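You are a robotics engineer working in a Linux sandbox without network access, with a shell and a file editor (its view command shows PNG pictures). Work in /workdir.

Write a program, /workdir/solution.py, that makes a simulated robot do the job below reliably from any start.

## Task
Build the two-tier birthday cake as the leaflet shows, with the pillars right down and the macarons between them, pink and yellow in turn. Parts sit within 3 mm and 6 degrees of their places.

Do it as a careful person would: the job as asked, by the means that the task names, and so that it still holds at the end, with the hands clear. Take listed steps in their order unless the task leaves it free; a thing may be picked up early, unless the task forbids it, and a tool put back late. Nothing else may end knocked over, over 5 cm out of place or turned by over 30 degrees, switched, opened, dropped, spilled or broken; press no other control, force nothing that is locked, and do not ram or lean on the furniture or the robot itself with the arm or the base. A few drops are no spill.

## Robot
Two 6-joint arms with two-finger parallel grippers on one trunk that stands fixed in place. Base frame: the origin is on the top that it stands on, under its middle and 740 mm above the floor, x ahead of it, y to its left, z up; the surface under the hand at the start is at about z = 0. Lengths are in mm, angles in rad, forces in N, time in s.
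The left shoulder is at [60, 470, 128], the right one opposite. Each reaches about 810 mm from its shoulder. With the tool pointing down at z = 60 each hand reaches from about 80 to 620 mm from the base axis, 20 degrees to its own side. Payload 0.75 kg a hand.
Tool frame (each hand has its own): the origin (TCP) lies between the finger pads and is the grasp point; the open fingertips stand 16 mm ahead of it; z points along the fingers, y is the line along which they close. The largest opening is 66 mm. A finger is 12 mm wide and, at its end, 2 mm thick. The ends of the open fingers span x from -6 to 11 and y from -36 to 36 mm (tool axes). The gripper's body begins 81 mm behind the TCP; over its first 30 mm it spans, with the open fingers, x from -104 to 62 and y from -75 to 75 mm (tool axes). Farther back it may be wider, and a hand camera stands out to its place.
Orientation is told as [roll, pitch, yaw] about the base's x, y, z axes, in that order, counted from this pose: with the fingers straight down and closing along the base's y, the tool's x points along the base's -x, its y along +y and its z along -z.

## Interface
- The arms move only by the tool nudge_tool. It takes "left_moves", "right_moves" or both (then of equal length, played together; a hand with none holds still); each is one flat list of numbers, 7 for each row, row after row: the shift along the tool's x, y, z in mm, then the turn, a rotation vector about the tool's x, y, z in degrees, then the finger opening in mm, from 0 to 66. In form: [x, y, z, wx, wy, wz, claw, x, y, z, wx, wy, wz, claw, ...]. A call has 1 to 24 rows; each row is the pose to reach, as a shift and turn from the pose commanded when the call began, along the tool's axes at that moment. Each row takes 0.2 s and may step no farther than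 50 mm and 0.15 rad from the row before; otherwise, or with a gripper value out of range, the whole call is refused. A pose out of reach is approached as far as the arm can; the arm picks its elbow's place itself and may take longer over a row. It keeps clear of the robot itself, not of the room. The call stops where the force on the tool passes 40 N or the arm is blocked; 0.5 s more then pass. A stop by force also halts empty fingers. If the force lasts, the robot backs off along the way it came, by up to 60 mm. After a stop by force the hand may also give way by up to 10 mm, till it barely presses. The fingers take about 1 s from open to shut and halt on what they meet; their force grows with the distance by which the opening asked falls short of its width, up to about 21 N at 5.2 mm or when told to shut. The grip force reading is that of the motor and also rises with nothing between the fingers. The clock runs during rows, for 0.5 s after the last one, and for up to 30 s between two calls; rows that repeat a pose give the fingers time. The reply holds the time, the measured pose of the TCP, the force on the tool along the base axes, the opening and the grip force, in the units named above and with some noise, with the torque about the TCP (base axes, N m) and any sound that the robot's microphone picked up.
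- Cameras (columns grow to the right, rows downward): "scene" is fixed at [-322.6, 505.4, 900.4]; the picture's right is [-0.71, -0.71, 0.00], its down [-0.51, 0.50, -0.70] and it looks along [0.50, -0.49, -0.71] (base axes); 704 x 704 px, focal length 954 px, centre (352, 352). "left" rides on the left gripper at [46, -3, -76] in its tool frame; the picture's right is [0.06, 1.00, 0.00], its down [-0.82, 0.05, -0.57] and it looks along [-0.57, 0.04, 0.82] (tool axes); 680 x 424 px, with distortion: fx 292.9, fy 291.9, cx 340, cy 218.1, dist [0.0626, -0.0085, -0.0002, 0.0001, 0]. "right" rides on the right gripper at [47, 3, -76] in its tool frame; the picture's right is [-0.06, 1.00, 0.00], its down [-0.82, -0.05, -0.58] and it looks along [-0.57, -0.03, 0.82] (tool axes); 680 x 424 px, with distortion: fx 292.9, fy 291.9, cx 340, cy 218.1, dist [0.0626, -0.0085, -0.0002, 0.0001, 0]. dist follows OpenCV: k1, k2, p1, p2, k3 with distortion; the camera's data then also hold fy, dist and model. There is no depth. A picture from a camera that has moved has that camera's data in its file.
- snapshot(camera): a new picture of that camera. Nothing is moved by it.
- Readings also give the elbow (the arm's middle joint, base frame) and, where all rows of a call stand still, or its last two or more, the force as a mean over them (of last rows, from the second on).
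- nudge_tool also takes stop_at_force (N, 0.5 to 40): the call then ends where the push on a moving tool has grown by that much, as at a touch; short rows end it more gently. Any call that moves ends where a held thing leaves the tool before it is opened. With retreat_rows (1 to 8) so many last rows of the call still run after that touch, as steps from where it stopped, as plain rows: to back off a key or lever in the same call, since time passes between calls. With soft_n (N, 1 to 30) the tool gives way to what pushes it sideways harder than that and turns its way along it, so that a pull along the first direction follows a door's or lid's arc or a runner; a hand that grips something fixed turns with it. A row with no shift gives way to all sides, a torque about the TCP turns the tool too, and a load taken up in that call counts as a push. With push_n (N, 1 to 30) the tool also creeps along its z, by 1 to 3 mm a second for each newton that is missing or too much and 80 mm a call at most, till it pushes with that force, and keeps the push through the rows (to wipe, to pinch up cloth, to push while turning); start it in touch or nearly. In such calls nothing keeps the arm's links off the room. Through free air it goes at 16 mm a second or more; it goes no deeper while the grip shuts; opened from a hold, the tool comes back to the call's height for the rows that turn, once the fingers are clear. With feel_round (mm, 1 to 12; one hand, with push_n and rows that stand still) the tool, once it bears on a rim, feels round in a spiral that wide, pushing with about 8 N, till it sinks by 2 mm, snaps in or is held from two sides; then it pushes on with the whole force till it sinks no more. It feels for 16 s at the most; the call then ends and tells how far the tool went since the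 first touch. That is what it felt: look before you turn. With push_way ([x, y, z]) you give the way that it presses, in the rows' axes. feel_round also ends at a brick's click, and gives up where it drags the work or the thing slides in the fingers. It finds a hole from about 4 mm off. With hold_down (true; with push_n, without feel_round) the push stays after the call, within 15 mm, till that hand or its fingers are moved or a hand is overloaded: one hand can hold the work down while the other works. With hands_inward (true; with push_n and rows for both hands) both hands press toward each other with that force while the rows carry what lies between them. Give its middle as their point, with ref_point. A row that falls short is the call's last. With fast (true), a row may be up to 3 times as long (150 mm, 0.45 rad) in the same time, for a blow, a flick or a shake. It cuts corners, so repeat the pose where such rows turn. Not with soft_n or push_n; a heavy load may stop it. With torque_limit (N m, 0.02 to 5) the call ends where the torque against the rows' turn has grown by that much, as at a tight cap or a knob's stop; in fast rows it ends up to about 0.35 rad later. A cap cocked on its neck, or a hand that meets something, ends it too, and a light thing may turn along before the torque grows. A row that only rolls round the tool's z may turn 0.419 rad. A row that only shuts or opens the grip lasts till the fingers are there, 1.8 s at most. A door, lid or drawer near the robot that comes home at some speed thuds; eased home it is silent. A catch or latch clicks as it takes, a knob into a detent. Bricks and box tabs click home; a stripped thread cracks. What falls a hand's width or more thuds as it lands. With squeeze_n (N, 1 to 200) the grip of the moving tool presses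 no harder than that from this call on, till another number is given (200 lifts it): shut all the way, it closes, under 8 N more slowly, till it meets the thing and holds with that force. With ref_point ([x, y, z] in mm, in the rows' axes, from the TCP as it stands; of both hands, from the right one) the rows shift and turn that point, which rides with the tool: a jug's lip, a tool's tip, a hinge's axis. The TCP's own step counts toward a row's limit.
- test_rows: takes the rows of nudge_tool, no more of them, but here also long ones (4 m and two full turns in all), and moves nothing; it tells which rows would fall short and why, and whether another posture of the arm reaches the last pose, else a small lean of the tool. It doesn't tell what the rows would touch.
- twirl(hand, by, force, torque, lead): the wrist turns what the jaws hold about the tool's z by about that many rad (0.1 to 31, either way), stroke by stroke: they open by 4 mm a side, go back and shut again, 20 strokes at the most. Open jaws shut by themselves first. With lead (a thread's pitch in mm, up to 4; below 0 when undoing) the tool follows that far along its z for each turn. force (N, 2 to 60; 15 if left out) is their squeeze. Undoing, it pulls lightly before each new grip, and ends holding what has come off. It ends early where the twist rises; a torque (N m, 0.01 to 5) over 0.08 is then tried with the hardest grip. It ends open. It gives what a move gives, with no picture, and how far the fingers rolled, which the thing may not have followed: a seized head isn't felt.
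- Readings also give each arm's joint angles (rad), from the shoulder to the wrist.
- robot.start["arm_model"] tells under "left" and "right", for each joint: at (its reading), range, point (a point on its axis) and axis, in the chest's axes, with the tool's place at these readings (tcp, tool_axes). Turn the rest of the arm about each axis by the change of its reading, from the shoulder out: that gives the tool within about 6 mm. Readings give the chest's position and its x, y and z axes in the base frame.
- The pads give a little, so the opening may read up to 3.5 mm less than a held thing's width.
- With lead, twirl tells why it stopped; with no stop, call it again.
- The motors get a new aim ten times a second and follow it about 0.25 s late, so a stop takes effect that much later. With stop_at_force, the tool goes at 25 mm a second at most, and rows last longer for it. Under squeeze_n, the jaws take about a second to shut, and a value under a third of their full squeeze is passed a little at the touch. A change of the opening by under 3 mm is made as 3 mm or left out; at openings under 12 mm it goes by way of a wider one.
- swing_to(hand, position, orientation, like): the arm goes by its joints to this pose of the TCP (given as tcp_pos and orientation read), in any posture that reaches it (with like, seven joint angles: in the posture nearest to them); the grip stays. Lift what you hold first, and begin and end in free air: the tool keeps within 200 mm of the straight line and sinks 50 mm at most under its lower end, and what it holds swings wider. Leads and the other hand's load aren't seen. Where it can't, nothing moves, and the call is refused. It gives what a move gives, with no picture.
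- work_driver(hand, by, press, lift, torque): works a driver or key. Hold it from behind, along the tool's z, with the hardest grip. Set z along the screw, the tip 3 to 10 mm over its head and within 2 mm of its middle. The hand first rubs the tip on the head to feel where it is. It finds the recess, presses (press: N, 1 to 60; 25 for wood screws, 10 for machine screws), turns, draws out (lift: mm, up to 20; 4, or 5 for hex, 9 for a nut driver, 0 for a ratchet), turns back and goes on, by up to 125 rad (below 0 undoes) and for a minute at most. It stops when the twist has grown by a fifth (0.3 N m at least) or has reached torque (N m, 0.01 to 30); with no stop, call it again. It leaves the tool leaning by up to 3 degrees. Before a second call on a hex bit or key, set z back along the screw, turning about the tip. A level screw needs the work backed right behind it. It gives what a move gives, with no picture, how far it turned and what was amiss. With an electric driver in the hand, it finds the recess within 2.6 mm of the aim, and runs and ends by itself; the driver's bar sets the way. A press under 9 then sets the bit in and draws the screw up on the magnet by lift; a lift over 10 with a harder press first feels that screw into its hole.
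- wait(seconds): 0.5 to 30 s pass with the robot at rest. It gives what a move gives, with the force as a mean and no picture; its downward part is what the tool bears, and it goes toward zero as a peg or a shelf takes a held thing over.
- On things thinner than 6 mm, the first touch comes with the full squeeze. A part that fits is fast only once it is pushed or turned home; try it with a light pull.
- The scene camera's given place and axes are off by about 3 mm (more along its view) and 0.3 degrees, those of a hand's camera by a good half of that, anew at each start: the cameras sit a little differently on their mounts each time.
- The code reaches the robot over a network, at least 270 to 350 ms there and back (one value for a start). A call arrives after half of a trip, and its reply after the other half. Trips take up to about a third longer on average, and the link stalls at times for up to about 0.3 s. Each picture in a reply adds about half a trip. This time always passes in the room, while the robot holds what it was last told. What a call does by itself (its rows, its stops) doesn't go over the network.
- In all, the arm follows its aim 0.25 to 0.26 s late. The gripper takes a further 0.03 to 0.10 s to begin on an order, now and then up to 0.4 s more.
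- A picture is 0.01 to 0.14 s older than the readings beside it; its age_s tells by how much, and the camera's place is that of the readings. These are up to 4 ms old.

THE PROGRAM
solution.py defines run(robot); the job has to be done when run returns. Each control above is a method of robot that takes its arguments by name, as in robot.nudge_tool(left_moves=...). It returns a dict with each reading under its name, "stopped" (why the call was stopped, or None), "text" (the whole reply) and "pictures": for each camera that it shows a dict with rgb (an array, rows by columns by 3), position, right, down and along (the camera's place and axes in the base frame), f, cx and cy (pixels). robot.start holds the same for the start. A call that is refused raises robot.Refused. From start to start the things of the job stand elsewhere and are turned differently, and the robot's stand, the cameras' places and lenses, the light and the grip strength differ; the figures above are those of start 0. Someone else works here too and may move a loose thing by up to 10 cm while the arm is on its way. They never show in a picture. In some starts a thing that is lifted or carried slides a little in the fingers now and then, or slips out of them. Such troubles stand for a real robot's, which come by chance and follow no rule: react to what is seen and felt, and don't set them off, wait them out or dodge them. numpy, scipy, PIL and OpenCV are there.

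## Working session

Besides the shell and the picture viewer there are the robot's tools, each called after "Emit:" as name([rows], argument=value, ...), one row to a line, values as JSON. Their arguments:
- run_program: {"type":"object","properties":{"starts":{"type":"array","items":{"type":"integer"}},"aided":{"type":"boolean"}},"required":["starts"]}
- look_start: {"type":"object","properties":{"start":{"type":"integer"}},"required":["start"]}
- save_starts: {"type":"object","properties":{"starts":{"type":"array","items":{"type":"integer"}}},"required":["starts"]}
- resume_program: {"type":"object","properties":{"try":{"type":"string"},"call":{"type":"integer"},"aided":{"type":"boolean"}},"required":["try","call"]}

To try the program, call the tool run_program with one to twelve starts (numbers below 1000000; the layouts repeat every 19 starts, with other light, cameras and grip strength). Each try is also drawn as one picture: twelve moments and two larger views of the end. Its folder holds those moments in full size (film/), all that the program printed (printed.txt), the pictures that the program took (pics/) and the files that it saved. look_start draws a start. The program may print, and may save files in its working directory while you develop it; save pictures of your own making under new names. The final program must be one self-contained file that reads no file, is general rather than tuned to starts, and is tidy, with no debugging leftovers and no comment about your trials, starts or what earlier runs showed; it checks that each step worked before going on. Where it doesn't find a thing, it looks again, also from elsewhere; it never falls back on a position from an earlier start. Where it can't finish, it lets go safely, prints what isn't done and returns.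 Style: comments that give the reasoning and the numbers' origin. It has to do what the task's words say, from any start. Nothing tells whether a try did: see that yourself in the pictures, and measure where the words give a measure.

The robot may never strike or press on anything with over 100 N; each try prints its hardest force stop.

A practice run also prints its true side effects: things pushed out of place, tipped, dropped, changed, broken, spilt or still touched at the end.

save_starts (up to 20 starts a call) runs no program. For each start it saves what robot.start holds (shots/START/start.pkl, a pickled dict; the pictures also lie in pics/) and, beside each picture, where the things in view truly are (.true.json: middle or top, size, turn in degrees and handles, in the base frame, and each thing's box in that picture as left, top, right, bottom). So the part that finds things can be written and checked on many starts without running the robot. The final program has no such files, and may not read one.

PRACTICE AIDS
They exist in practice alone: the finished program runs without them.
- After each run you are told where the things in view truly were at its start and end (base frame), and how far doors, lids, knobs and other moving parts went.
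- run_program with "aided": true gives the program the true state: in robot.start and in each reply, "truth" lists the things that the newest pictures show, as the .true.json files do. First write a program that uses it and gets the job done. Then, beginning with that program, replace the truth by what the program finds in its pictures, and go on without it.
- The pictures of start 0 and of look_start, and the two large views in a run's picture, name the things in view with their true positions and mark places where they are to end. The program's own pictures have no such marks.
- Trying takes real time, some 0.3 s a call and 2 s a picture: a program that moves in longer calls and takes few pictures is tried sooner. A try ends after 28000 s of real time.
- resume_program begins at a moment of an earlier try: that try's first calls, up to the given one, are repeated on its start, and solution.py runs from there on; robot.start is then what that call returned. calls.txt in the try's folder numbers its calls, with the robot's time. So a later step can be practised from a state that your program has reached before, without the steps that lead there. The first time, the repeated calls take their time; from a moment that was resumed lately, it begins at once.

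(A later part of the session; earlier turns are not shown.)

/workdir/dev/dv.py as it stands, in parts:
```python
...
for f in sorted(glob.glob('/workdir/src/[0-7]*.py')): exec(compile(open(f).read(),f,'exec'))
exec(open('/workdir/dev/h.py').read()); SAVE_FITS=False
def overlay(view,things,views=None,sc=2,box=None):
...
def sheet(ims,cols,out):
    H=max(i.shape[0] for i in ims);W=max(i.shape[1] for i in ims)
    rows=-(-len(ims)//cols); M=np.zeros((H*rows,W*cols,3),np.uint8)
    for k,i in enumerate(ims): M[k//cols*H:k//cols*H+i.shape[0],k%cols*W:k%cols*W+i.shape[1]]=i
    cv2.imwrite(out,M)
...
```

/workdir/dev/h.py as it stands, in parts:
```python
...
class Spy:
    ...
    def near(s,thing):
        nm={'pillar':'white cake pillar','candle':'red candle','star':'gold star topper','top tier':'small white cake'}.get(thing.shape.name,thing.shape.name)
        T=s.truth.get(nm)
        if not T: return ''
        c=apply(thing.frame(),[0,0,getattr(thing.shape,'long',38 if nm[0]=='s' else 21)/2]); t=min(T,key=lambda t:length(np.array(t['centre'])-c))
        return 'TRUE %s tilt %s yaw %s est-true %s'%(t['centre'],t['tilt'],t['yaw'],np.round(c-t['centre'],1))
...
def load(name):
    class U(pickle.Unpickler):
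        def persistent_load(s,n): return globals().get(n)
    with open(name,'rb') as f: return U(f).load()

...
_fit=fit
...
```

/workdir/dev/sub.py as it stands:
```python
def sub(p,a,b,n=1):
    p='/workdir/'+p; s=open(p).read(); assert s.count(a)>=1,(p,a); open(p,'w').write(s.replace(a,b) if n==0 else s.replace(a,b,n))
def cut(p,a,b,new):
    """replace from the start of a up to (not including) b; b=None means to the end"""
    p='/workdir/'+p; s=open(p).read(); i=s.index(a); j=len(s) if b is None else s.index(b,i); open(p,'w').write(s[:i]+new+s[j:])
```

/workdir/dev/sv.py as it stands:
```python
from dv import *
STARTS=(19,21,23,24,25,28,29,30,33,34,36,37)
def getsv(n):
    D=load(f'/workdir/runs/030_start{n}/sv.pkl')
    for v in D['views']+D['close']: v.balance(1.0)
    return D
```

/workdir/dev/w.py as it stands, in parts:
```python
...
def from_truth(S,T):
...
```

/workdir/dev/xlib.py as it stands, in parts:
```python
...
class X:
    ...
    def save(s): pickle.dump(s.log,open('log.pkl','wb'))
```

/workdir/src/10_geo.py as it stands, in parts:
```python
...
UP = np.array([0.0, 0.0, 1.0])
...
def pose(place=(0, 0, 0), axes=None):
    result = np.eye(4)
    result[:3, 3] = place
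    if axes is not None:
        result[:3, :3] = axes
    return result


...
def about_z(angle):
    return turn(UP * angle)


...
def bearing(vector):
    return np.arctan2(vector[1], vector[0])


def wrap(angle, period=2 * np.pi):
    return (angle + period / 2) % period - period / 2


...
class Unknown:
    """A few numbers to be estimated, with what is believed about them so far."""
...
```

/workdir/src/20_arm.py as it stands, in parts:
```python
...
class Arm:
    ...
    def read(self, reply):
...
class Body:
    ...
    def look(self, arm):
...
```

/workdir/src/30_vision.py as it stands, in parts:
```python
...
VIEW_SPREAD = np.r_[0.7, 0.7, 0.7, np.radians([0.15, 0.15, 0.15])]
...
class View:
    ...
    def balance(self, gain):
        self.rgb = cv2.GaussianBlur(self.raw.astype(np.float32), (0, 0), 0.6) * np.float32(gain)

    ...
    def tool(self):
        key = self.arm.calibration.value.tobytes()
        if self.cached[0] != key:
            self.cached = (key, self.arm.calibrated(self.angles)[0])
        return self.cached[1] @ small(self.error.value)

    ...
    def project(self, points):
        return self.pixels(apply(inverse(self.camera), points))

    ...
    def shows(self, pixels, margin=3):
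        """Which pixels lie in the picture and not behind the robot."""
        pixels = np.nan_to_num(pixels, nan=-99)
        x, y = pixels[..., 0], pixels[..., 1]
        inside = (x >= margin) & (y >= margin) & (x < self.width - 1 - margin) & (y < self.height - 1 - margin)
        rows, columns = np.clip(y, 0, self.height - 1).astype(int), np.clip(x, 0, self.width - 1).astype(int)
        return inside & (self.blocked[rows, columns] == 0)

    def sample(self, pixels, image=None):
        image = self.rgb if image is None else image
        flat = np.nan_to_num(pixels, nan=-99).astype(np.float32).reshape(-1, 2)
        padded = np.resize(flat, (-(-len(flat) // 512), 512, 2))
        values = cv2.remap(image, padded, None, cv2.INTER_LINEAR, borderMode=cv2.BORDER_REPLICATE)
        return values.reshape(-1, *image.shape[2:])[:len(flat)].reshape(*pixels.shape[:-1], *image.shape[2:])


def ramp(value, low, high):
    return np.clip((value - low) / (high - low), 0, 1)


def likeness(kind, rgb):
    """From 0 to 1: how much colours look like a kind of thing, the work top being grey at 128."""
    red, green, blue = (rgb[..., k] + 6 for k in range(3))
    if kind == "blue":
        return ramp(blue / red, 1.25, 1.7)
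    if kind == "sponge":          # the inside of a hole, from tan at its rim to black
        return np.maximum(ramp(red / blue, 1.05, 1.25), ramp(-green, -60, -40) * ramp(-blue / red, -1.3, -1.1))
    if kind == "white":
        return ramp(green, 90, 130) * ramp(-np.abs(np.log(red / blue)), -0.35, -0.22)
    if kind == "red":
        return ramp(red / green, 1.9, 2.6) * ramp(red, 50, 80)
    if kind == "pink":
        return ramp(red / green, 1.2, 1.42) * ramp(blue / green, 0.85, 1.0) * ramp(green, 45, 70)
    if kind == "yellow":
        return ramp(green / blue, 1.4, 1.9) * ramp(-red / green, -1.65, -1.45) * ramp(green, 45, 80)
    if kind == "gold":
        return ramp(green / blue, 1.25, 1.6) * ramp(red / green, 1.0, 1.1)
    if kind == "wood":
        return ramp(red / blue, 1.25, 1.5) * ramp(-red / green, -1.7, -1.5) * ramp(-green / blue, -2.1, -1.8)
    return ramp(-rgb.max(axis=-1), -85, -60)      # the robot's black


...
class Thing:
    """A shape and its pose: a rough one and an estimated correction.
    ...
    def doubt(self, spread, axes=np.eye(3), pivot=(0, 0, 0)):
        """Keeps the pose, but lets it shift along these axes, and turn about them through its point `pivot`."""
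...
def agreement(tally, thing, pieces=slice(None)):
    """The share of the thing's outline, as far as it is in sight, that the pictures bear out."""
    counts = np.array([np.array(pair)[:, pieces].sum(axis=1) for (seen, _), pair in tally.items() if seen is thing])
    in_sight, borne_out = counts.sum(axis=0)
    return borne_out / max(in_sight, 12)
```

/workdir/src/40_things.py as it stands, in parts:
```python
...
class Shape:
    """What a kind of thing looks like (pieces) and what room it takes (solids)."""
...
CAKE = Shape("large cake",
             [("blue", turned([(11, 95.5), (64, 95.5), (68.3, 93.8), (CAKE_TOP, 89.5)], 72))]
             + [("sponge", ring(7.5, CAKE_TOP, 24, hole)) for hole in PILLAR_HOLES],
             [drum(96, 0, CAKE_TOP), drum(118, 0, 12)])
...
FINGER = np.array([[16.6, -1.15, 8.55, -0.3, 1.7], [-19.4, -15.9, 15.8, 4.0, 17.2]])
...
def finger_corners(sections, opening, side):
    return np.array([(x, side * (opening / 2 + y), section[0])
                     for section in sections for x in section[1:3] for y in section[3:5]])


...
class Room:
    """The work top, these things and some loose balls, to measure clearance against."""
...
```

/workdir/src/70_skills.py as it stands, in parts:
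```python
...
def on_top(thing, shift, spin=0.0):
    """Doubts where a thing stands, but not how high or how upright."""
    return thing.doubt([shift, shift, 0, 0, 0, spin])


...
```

View /workdir/v/a.jpg

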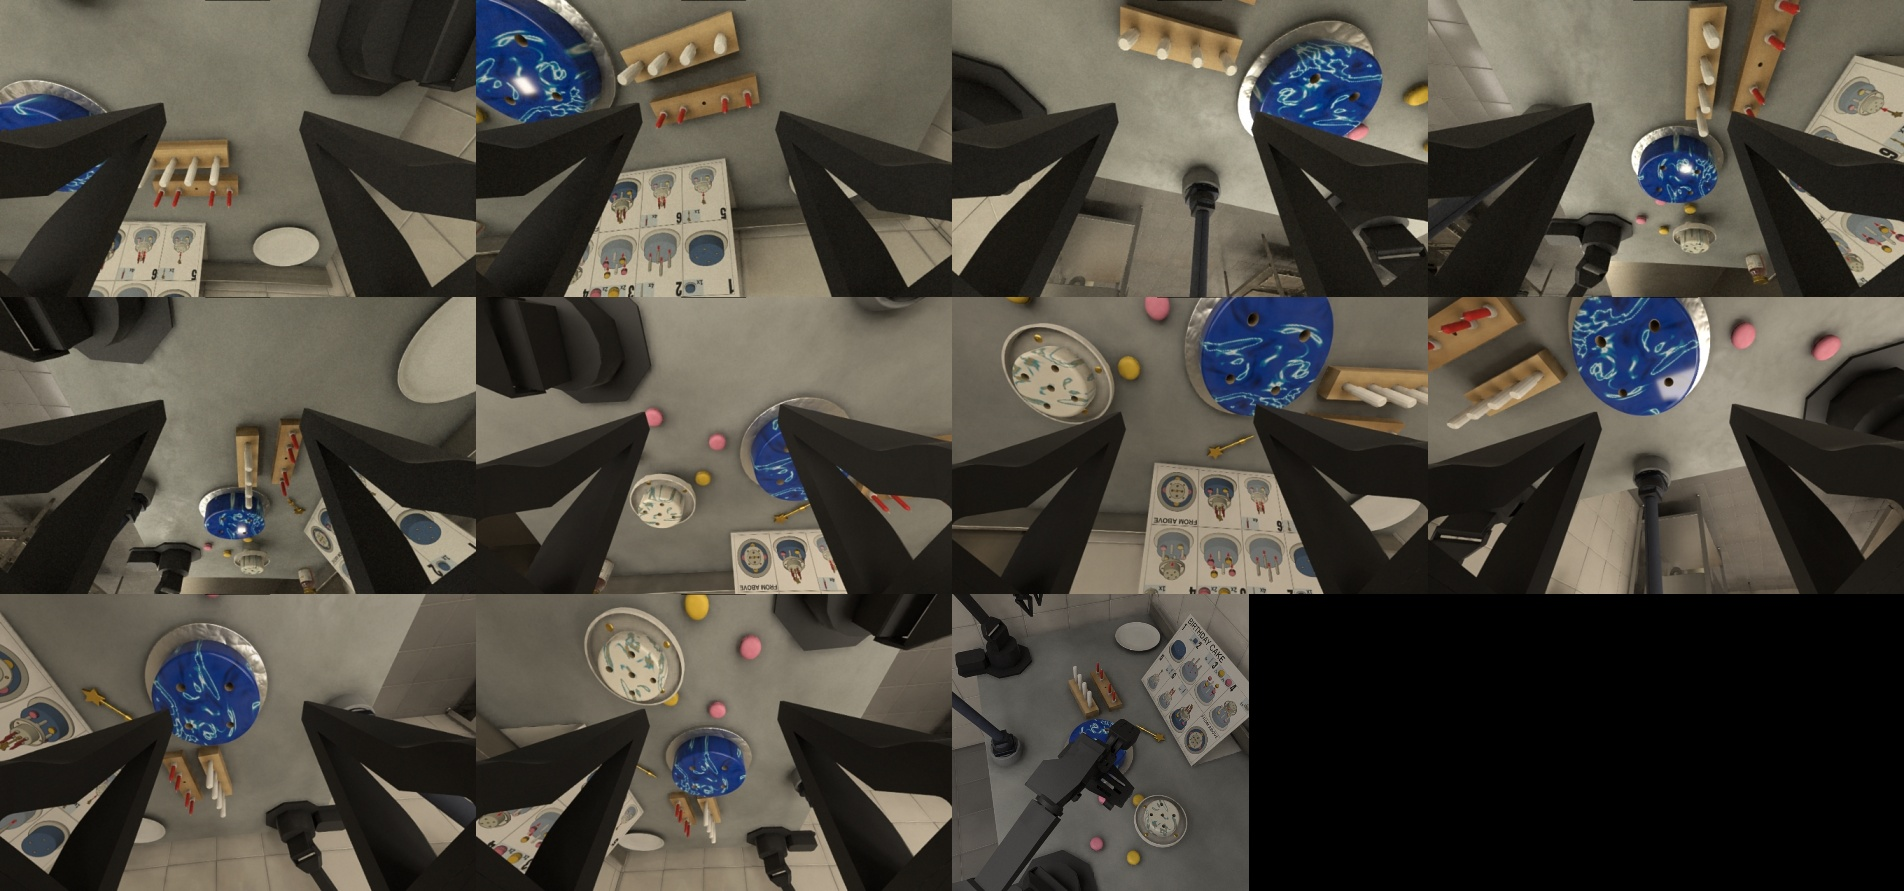

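```bash
cd /workdir && cat > dev/f1.py <<'E'
from sv import *
GRID=3.0
LEVEL=np.stack(np.meshgrid(np.arange(-90,780,GRID),np.arange(-660,661,GRID),[0.0],indexing='ij'),-1)[:,:,0]
def ortho(views,h):
    out=[];S=[]
    for v in views:
        px=v.project(LEVEL+UP*h); S.append(v.shows(px)); out.append(v.sample(px))
    return np.array(out),np.array(S)
ims=[]
for n in STARTS[:6]:
    D=getsv(n); V=D['views']; S=D['S']
    for arm in S.arms:
        own=[v for v in V if v.arm is arm]; c,s=ortho(own,0); m=s&(LEVEL[...,0]>60)&(LEVEL[...,0]<480)&(abs(LEVEL[...,1])<380)
        arm.gain=128/np.median(c[m],0); print(n,arm.side,128/arm.gain)
        for v in own: v.balance(arm.gain)
    c,s=ortho(V,60); c[~s]=np.nan
    ims.append(np.clip(np.nan_to_num(np.nanmedian(c,0)),0,255).astype(np.uint8)[::-1,::-1,::-1])
sheet(ims,3,'/workdir/v/a.jpg')
E
cd dev && time python3 f1.py 2>&1 | grep -v Warn
```

```text
  ims.append(np.clip(np.nan_to_num(np.nanmedian(c,0)),0,255).astype(np.uint8)[::-1,::-1,::-1])
19 left [153.97 138.25 124.02]
19 right [131.38 124.57 116.55]
21 left [120.95 113.46 102.17]
21 right [115.18 107.34  97.17]
23 left [131.89 127.19 114.7 ]
23 right [150.92 137.4  120.28]
24 left [113.99 106.65  95.61]
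24 right [117.67 108.77  98.85]
25 left [117.55 108.69  93.75]
25 right [109.85 105.45  92.24]
28 left [135.49 122.88 110.21]
28 right [142.42 125.68 109.43]
real	0m3.415s
user	0m3.338s
sys	0m0.287s
```

View /workdir/v/a.jpg

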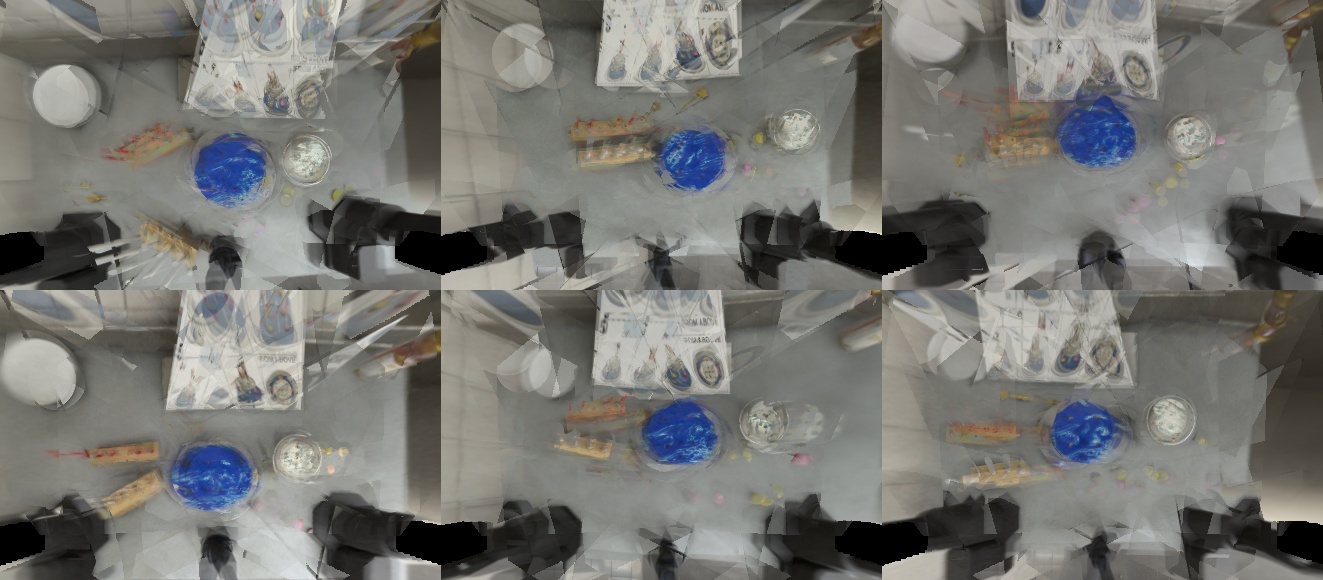

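```bash
cd /workdir && cat > src/60_find.py <<'E'
# ------------------------------------------------------------------------------------------------
# Finding things. The pictures are cast onto levels above the work top: a thing shows where its
# colour, from all sides, fills its footprint and not the surroundings. Its outline then confirms it.
# ------------------------------------------------------------------------------------------------

CELL = 3.0
CELLS = np.stack(np.meshgrid(np.arange(-90, 780, CELL), np.arange(-660, 661, CELL), [0.0], indexing="ij"), -1)[:, :, 0]
SURROUND = 12.0


def chart(views, kind, height):
    """How much each cell of a level looks like a kind of thing, on average over the views that show it."""
    total, count = 0, 0
    for view in views:
        pixels = view.project(CELLS + UP * height)
        seen = view.shows(pixels)
        total, count = total + seen * likeness(kind, view.sample(pixels)), count + seen
    return (total / np.maximum(count, 1.5)).astype(np.float32)


def stencil(bodies):
    """Weights around the origin: together one on the bodies' footprint, and minus one around it."""
    middle = int((max(np.abs(corners[:, :2]).max() for corners in bodies) + 2 * SURROUND) / CELL)
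    inside = np.zeros((2 * middle + 1,) * 2, np.uint8)
    for corners in bodies:
        cv2.fillConvexPoly(inside, cv2.convexHull(np.int32((corners[:, 1::-1] / CELL + middle) * 16)), 1, shift=4)
    away = cv2.distanceTransform(1 - inside, cv2.DIST_L2, 3) * CELL
    around = (away > CELL) & (away <= CELL + SURROUND)
    return np.float32(inside / inside.sum() - around / around.sum())


def candidates(views, pieces, spin, count, near=None):
    """The poses on the work top in which these pieces show best, the best first.

    The pieces are the same again after `spin` degrees; `near` is a place and how far from it to look.
    """
    groups = {}
    for kind, corners in pieces:
        groups.setdefault(kind, []).append(corners)
    charts = {kind: chart(views, kind, np.vstack(bodies)[:, 2].mean()) for kind, bodies in groups.items()}
    yaws = np.radians(np.arange(-spin / 2, spin / 2, 7.5))
    scores = np.array([sum(cv2.filter2D(charts[kind], -1, stencil([corners @ about_z(yaw).T for corners in bodies]),
                                        borderType=cv2.BORDER_CONSTANT) for kind, bodies in groups.items()) for yaw in yaws])
    score, poses = scores.max(axis=0) / len(groups), []
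    if near:
        score[np.linalg.norm((CELLS - near[0])[..., :2], axis=2) > near[1]] = 0
    while len(poses) < count and score.max() > 0.04:
        cell = np.unravel_index(score.argmax(), score.shape)
        poses.append(pose(CELLS[cell], about_z(yaws[scores[:, cell[0], cell[1]].argmax()])))
        dbg('   cand', CELLS[cell][:2], round(float(np.degrees(bearing(poses[-1][:3, 0])))), '%.2f' % score[cell])
        score[np.linalg.norm(CELLS - CELLS[cell], axis=2) < 30] = 0
    return poses
E
python3 - <<'E'
import sys; sys.path.insert(0,'/workdir/dev')
from sub import *
sub('src/30_vision.py','''    if kind == "white":
        return ramp(green, 90, 130) * ramp(-np.abs(np.log(red / blue)), -0.35, -0.22)''','''    if kind == "white":
        return ramp(green, 150, 195) * ramp(-np.abs(np.log(red / blue)), -0.35, -0.22)''')
E
grep -n 'likeness("white"\|likeness(kind' src/*.py
cat > dev/f2.py <<'E'
from sv import *
dbg=print
import sv,dv; dv.dbg=print
def prep(n):
    D=getsv(n); V=D['views']; S=D['S']
    for arm in S.arms:
        own=[v for v in V if v.arm is arm]; g=CELLS[50:190:4,90:350:4]
        arm.gain=128/np.median(np.vstack([v.sample(v.project(g))[v.shows(v.project(g))] for v in own]),0)
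        for v in V+D['close']:
            if v.arm is arm: v.balance(arm.gain)
    return D,V,S
def fingers(v):
    arm=v.arm; b=v.blocked.copy(); v.blocked[:]=0
    ends = Shape("fingers", [("black", finger_corners(FINGER, v.gap, side)) for side in (-1, 1)], [])
    f = Thing(ends, arm.tool, arm).doubt([0.3, 0.05, 0.3, 0, 0, 0], arm.tool[:3, :3])
    a=agreement(_fit([v], [f], (10, 6, 3, 2), [arm.calibration]), f); v.blocked=b; return a
from dv import _fit
if __name__=='__main__':
  for n in STARTS:
    D,V,S=prep(n); T=D['truth']['large blue cake'][0]; t0=time.time()
    print('==',n,T['centre'],wrap(T['yaw'],90), [round(fingers(V[k]),2) for k in (0,5)])
    c=candidates(V,CAKE.pieces[:1],7,1)[0]
    cake=Thing(CAKE,c); cake.pieces=CAKE.pieces[:1]; on_top(cake,20)
    ta=_fit(V,[cake],(36,24,14,8,5,3),[a.calibration for a in S.arms]); print('   coarse',cake.place,'%.2f'%agreement(ta,cake))
    c=candidates(V,CAKE.pieces,90,1)[0]
    print('   %.1fs'%(time.time()-t0))
E
cd dev && time python3 f2.py
```

```text
src/30_vision.py:94:def likeness(kind, rgb):
src/30_vision.py:116:def edge_likeness(kind, inner, outer):
src/30_vision.py:120:        return likeness(kind, inner) * glaze * ramp(outer[..., 2], 45, 65)
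src/30_vision.py:128:        return ramp(inside, 1.15, 1.45) * ramp(inside / outside, 1.05, 1.3) * (1 - 0.8 * likeness(kind, outer))
src/30_vision.py:130:        return likeness(kind, inner) * ramp(outer.max(axis=-1) / (inner.max(axis=-1) + 6), 1.2, 1.6)
src/30_vision.py:131:    return likeness(kind, inner) * (1 - 0.9 * likeness(kind, outer))
src/30_vision.py:244:        score[rows] = edge_likeness(kind, colours[rows, 2:-10], colours[rows, 10:-2])
src/60_find.py:17:        total, count = total + seen * likeness(kind, view.sample(pixels)), count + seen
== 19 [265.0, -46.0, 35.0] 0.0 [np.float64(0.44), np.float64(0.62)]
   cand [288. -42.] -4 0.46
   coarse [275.06 -45.7   -0.  ] 0.75
   cand [273. -45.] 0 0.41
   1.8s
== 21 [292.0, -92.0, 35.0] -4.0 [np.float64(0.63), np.float64(0.65)]
   cand [306. -99.] -4 0.54
   coarse [301.24 -91.91  -0.  ] 0.89
   cand [300. -90.] -7 0.41
   1.5s
== 23 [368.0, 6.0, 35.0] -6.0 [np.float64(0.62), np.float64(0.64)]
   cand [363.  15.] -4 0.41
   coarse [372.15   5.96  -0.  ] 0.82
   cand [372.   9.] -7 0.40
   1.6s
== 24 [223.0, 12.0, 35.0] 0.0 [np.float64(0.6), np.float64(0.58)]
   cand [219.   6.] -4 0.47
   coarse [228.9  11.1  -0. ] 0.83
   cand [228.   9.] 0 0.35
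   1.7s
== 25 [364.0, -35.0, 35.0] 4.0 [np.float64(0.62), np.float64(0.64)]
   cand [354. -57.] -4 0.53
   coarse [376.47 -31.47  -0.  ] 0.89
   cand [378. -30.] 7 0.38
   1.7s
== 28 [350.0, 57.0, 35.0] 2.0 [np.float64(0.64), np.float64(0.63)]
   cand [354.  63.] -4 0.62
   coarse [360.89  56.26  -0.  ] 0.87
   cand [360.  57.] 0 0.38
   1.3s
== 29 [319.0, -41.0, 35.0] 0.0 [np.float64(0.62), np.float64(0.64)]
   cand [324. -33.] -4 0.58
   coarse [326.01 -40.65  -0.  ] 0.85
   cand [327. -39.] 0 0.40
   1.7s
== 30 [323.0, 7.0, 35.0] -5.0 [np.float64(0.64), np.float64(0.63)]
   cand [324.  42.] -4 0.50
   coarse [341.88   2.62   0.  ] 0.79
   cand [342.   6.] -7 0.41
   1.7s
== 33 [203.0, -37.0, 35.0] -5.0 [np.float64(0.59), np.float64(0.6)]
   cand [210. -45.] -4 0.51
   coarse [212.17 -34.26  -0.  ] 0.89
   cand [210. -33.] -7 0.35
   1.7s
== 34 [254.0, -12.0, 35.0] 5.0 [np.float64(0.62), np.float64(0.6)]
   cand [261. -27.] -4 0.53
   coarse [268.07 -12.94  -0.  ] 0.86
   cand [267. -12.] 7 0.39
   1.6s
== 36 [311.0, 50.0, 35.0] -15.0 [np.float64(0.61), np.float64(0.64)]
   cand [300.  57.] -4 0.55
   coarse [326.32  50.15  -0.  ] 0.82
   cand [327.  48.] -15 0.42
   1.7s
== 37 [189.0, -10.0, 35.0] 5.0 [np.float64(0.61), np.float64(0.64)]
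   cand [195.  -9.] -4 0.43
   coarse [203.97  -9.43  -0.  ] 0.85
   cand [204.  -6.] 7 0.33
   1.7s
real	0m21.999s
user	0m20.966s
sys	0m0.658s
```

```bash
cd /workdir/dev && cat > f3.py <<'E'
from f2 import *
import dv; dv.dbg=lambda *a:None
exec(open('/workdir/dev/w.py').read())
C=[]
for n in STARTS:
    D,V,S=prep(n); T=D['truth']; [fingers(V[k]) for k in (0,5)]
    S.things=S.things[:1]; from_truth(S,T)
    keep=[a.calibration.cov.copy() for a in S.arms]
    cake=S.cake; cake.pieces=CAKE.pieces[:1]; on_top(cake,.3)
    _fit(V,[cake],(36,24,14,8,5,3),[a.calibration for a in S.arms])
    for a,c in zip(S.arms,keep): a.calibration.cov=c*4
    cake.pieces=CAKE.pieces
    things=[S.cake,S.tier,*S.macarons,*S.blocks,*S.pillars,*S.candles]
    for t in things: on_top(t,.3,.005)
    VV=V+D['close']
    for v in VV: v.error=Unknown(np.zeros(6),VIEW_SPREAD)
    t0=time.time(); ta=_fit(VV,things,(10,6,4,2),[a.calibration for a in S.arms],Room(S.things))
    print(n,'%.0fs'%(time.time()-t0),' '.join('%.2f'%agreement(ta,t) for t in things), 'view err',np.std([v.error.value for v in VV],0)*[1,1,1,57,57,57])
    C.append([a.calibration.value*np.r_[[57.3]*6,1e3,1e3,1e3,1,1,1,[57.3]*3] for a in S.arms])
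C=np.array(C); np.save('/workdir/v/cal.npy',C)
for k in (0,1): print(C[:,k]); print('mean',C[:,k].mean(0)); print('std',C[:,k].std(0))
E
time python3 f3.py
```

```text
Traceback (most recent call last):
  File "/workdir/dev/f3.py", line 10, in <module>
    _fit(V,[cake],(36,24,14,8,5,3),[a.calibration for a in S.arms])
    ^^^^
NameError: name '_fit' is not defined. Did you mean: 'fit'?

real	0m0.975s
user	0m0.871s
sys	0m0.100s
```

```bash
cd /workdir/dev && cat > o.py <<'E'
exec(open('/workdir/dev/dv.py').read()); fit=_fit
exec(open('/workdir/dev/w.py').read())
STARTS=(19,21,23,24,25,28,29,30,33,34,36,37)
dbg=print
def quiet():
    global dbg; dbg=lambda *a:None
def getsv(n):
    D=load(f'/workdir/runs/030_start{n}/sv.pkl')
    for v in D['views']+D['close']: v.balance(1.0)
    return D
def prep(n):
    D=getsv(n); V=D['views']; S=D['S']
    for arm in S.arms:
        own=[v for v in V if v.arm is arm]; g=CELLS[50:190:4,90:350:4]
        arm.gain=128/np.median(np.vstack([v.sample(v.project(g))[v.shows(v.project(g))] for v in own]),0)
        for v in V+D['close']:
            if v.arm is arm: v.balance(arm.gain)
    return D,V,S
def fingers(v):
    arm=v.arm; b=v.blocked.copy(); v.blocked[:]=0
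    ends = Shape("fingers", [("black", finger_corners(FINGER, v.gap, side)) for side in (-1, 1)], [])
    f = Thing(ends, arm.tool, arm).doubt([0.3, 0.05, 0.3, 0, 0, 0], arm.tool[:3, :3])
    a=agreement(_fit([v], [f], (10, 6, 3, 2), [arm.calibration]), f); v.blocked=b; return a
E
sed -i '1,3d' f3.py && sed -i '1i exec(open("/workdir/dev/o.py").read()); quiet()' f3.py && time python3 f3.py
```

```text
19 12s 0.88 0.82 0.46 0.84 0.81 0.80 0.60 0.93 0.82 0.79 0.69 0.76 0.74 0.76 0.76 view err [0.62 0.5  0.57 0.11 0.11 0.07]
21 15s 0.90 0.81 0.79 0.74 0.83 0.84 0.85 0.84 0.85 0.85 0.87 0.89 0.77 0.75 0.76 0.78 view err [0.72 0.85 0.57 0.1  0.08 0.06]
23 14s 0.89 0.82 0.56 0.73 0.81 0.81 0.88 0.85 0.76 0.81 0.82 0.83 0.67 0.67 0.77 0.74 view err [0.7  0.86 0.45 0.15 0.11 0.08]
24 13s 0.86 0.84 0.78 0.65 0.84 0.85 0.85 0.86 0.82 0.73 0.79 0.69 0.66 0.65 0.62 view err [0.62 0.53 0.36 0.09 0.11 0.08]
25 14s 0.89 0.81 0.69 0.79 0.89 0.88 0.87 0.89 0.84 0.82 0.73 0.75 0.75 0.76 0.79 0.79 view err [0.8  0.8  0.42 0.14 0.09 0.07]
28 12s 0.89 0.83 0.73 0.75 0.78 0.80 0.86 0.92 0.80 0.75 0.77 0.71 0.70 0.73 0.68 0.66 view err [0.58 0.58 0.42 0.09 0.08 0.07]
29 13s 0.86 0.84 0.69 0.71 0.84 0.93 0.79 0.51 0.83 0.81 0.74 0.78 0.67 0.63 0.69 view err [0.74 1.01 0.43 0.16 0.07 0.08]
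30 13s 0.88 0.86 0.71 0.71 0.83 0.86 0.72 0.88 0.67 0.73 0.74 0.57 0.77 0.76 0.73 0.74 view err [1.31 1.12 1.26 0.21 0.16 0.15]
33 14s 0.87 0.77 0.70 0.64 0.86 0.88 0.85 0.90 0.82 0.77 0.77 0.81 0.69 0.67 0.70 0.72 view err [0.89 0.94 0.65 0.17 0.12 0.09]
34 13s 0.87 0.83 0.75 0.63 0.90 0.86 0.84 0.92 0.78 0.81 0.79 0.84 0.83 0.72 0.73 0.72 view err [1.07 0.63 0.54 0.12 0.1  0.05]
36 14s 0.90 0.83 0.79 0.71 0.87 0.85 0.87 0.88 0.68 0.76 0.64 0.84 0.70 0.75 0.73 0.76 view err [0.99 0.83 0.45 0.19 0.09 0.08]
37 13s 0.88 0.80 0.68 0.65 0.76 0.81 0.79 0.83 0.65 0.76 0.80 0.77 0.69 0.76 0.68 0.66 view err [0.71 1.25 0.28 0.17 0.11 0.11]
[[ -0.02   0.13  -0.64   0.54   0.31  -3.8    0.42   0.03   6.01  -0.3    0.1    2.44  -0.28   0.2    0.07]
 [ -0.36  -0.56   0.56   1.38  -0.49   0.54   0.22  -0.8    7.48   2.01  -1.77   0.21  -0.09  -0.01   0.01]
 [  1.6    0.32  -0.13  -3.65  -0.51  -2.77   0.16  -1.4    5.14  -0.38  -0.73  -1.14  -0.07   0.18  -0.03]
 [  0.03  -0.24   0.08  -0.46   0.09  -0.    -0.07  -0.93   8.52   2.22  -1.63  -0.6    0.13  -0.01  -0.05]
 [  0.19   0.5   -0.64  -1.6    1.45   2.08  -0.33   0.04   0.07  -0.51  -1.09   1.87   0.04   0.27  -0.04]
 [ -0.95  -0.82   0.45   2.66  -0.34   1.6    0.52  -0.77   5.84  -0.06  -2.97   2.48   0.12   0.02  -0.07]
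 [ -1.19   0.46  -0.94   1.42   1.87  -1.08  -1.29   2.21   6.85   0.21  -0.03  -0.5   -0.05  -0.     0.02]
 [  1.33  -2.16   1.59   0.57  -4.28   1.43   2.34  -2.1  -10.86   0.14  -4.04  -0.6    0.07   0.06  -0.06]
 [ -0.56   0.93  -1.36  -1.49   2.42   1.5   -0.9    4.04  13.69   1.13   0.35  -4.38   0.08   0.02  -0.05]
 [ -0.71  -1.01   0.71   2.81  -0.89  -0.52   1.21  -1.21   6.45   0.09  -2.81  -0.75  -0.03   0.19   0.04]
 [  0.37  -1.27   1.15   0.11  -1.33   4.62   0.81  -3.9    9.26  -0.48  -1.33  -0.52   0.14  -0.08  -0.32]
 [  0.78  -0.02  -0.06  -1.52  -0.42  -1.69   0.29  -1.29   4.05  -0.21  -0.11  -0.31   0.04   0.05  -0.02]]
mean [ 0.04 -0.31  0.07  0.06 -0.18  0.16  0.28 -0.51  5.21  0.32 -1.34 -0.15  0.01  0.07 -0.04]
std [0.83 0.85 0.84 1.83 1.65 2.22 0.9  1.94 5.74 0.91 1.32 1.77 0.12 0.1  0.09]
[[-0.15  0.22  0.06 -1.    1.06  2.43 -0.49 -2.55  4.1  -2.51 -1.81 -0.31  0.29  0.18 -0.34]
 [-1.89 -0.23  0.39  4.1   0.97 -0.05 -0.21 -3.41  3.19 -0.64 -1.74 -5.04 -0.04  0.23 -0.01]
 [-0.11  1.03 -1.09 -1.71  2.21 -3.03 -1.21  0.67  5.06  0.61  2.15 -2.48  0.18  0.   -0.01]
 [ 0.18  0.82 -0.91 -1.97  1.81 -0.14 -0.59  1.42 17.21 -0.93  2.3   1.96  0.08 -0.01  0.08]
 [ 0.9  -1.4   1.49  0.22 -2.65  2.8   1.26 -3.53  1.78  0.84 -2.69 -0.97 -0.01 -0.22  0.08]
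 [-0.01 -0.31  0.22  0.59 -0.78 -0.81  0.02 -0.17  7.52  1.65 -0.45 -0.55  0.02 -0.32  0.04]
 [-0.98 -0.11 -0.17  1.16  1.13  1.27 -0.39  1.08  8.74 -0.45  0.07  1.31 -0.05 -0.09  0.14]
 [-0.   -0.18  0.56 -0.11 -0.37 -1.26 -0.4  -2.14  8.92  0.23  0.38  1.45  0.12  0.16  0.16]
 [ 0.35 -0.86  1.21  1.56 -1.34 -3.03  0.56 -7.45  2.02 -0.17 -3.56  1.75  0.01 -0.18  0.04]
 [-0.27 -0.37 -0.18  1.96 -0.21  0.17  0.4  -1.27  5.19 -1.58 -1.12 -1.56 -0.    0.04  0.09]
 [ 0.93 -0.42  0.22 -0.4  -1.65 -0.25  0.8  -2.43 -2.72  1.47 -1.85 -2.66 -0.21 -0.38  0.16]
 [ 2.22 -0.04  0.8  -3.21 -2.41 -1.33  0.49 -4.88 -1.03  1.16 -2.02  0.38  0.2  -0.45 -0.04]]
mean [ 0.1  -0.15  0.22  0.1  -0.18 -0.27  0.02 -2.05  5.   -0.03 -0.86 -0.56  0.05 -0.09  0.03]
std [0.97 0.63 0.73 1.89 1.56 1.76 0.67 2.5  5.03 1.21 1.74 2.03 0.13 0.22 0.13]
real	2m53.570s
user	2m53.153s
sys	0m0.279s
```

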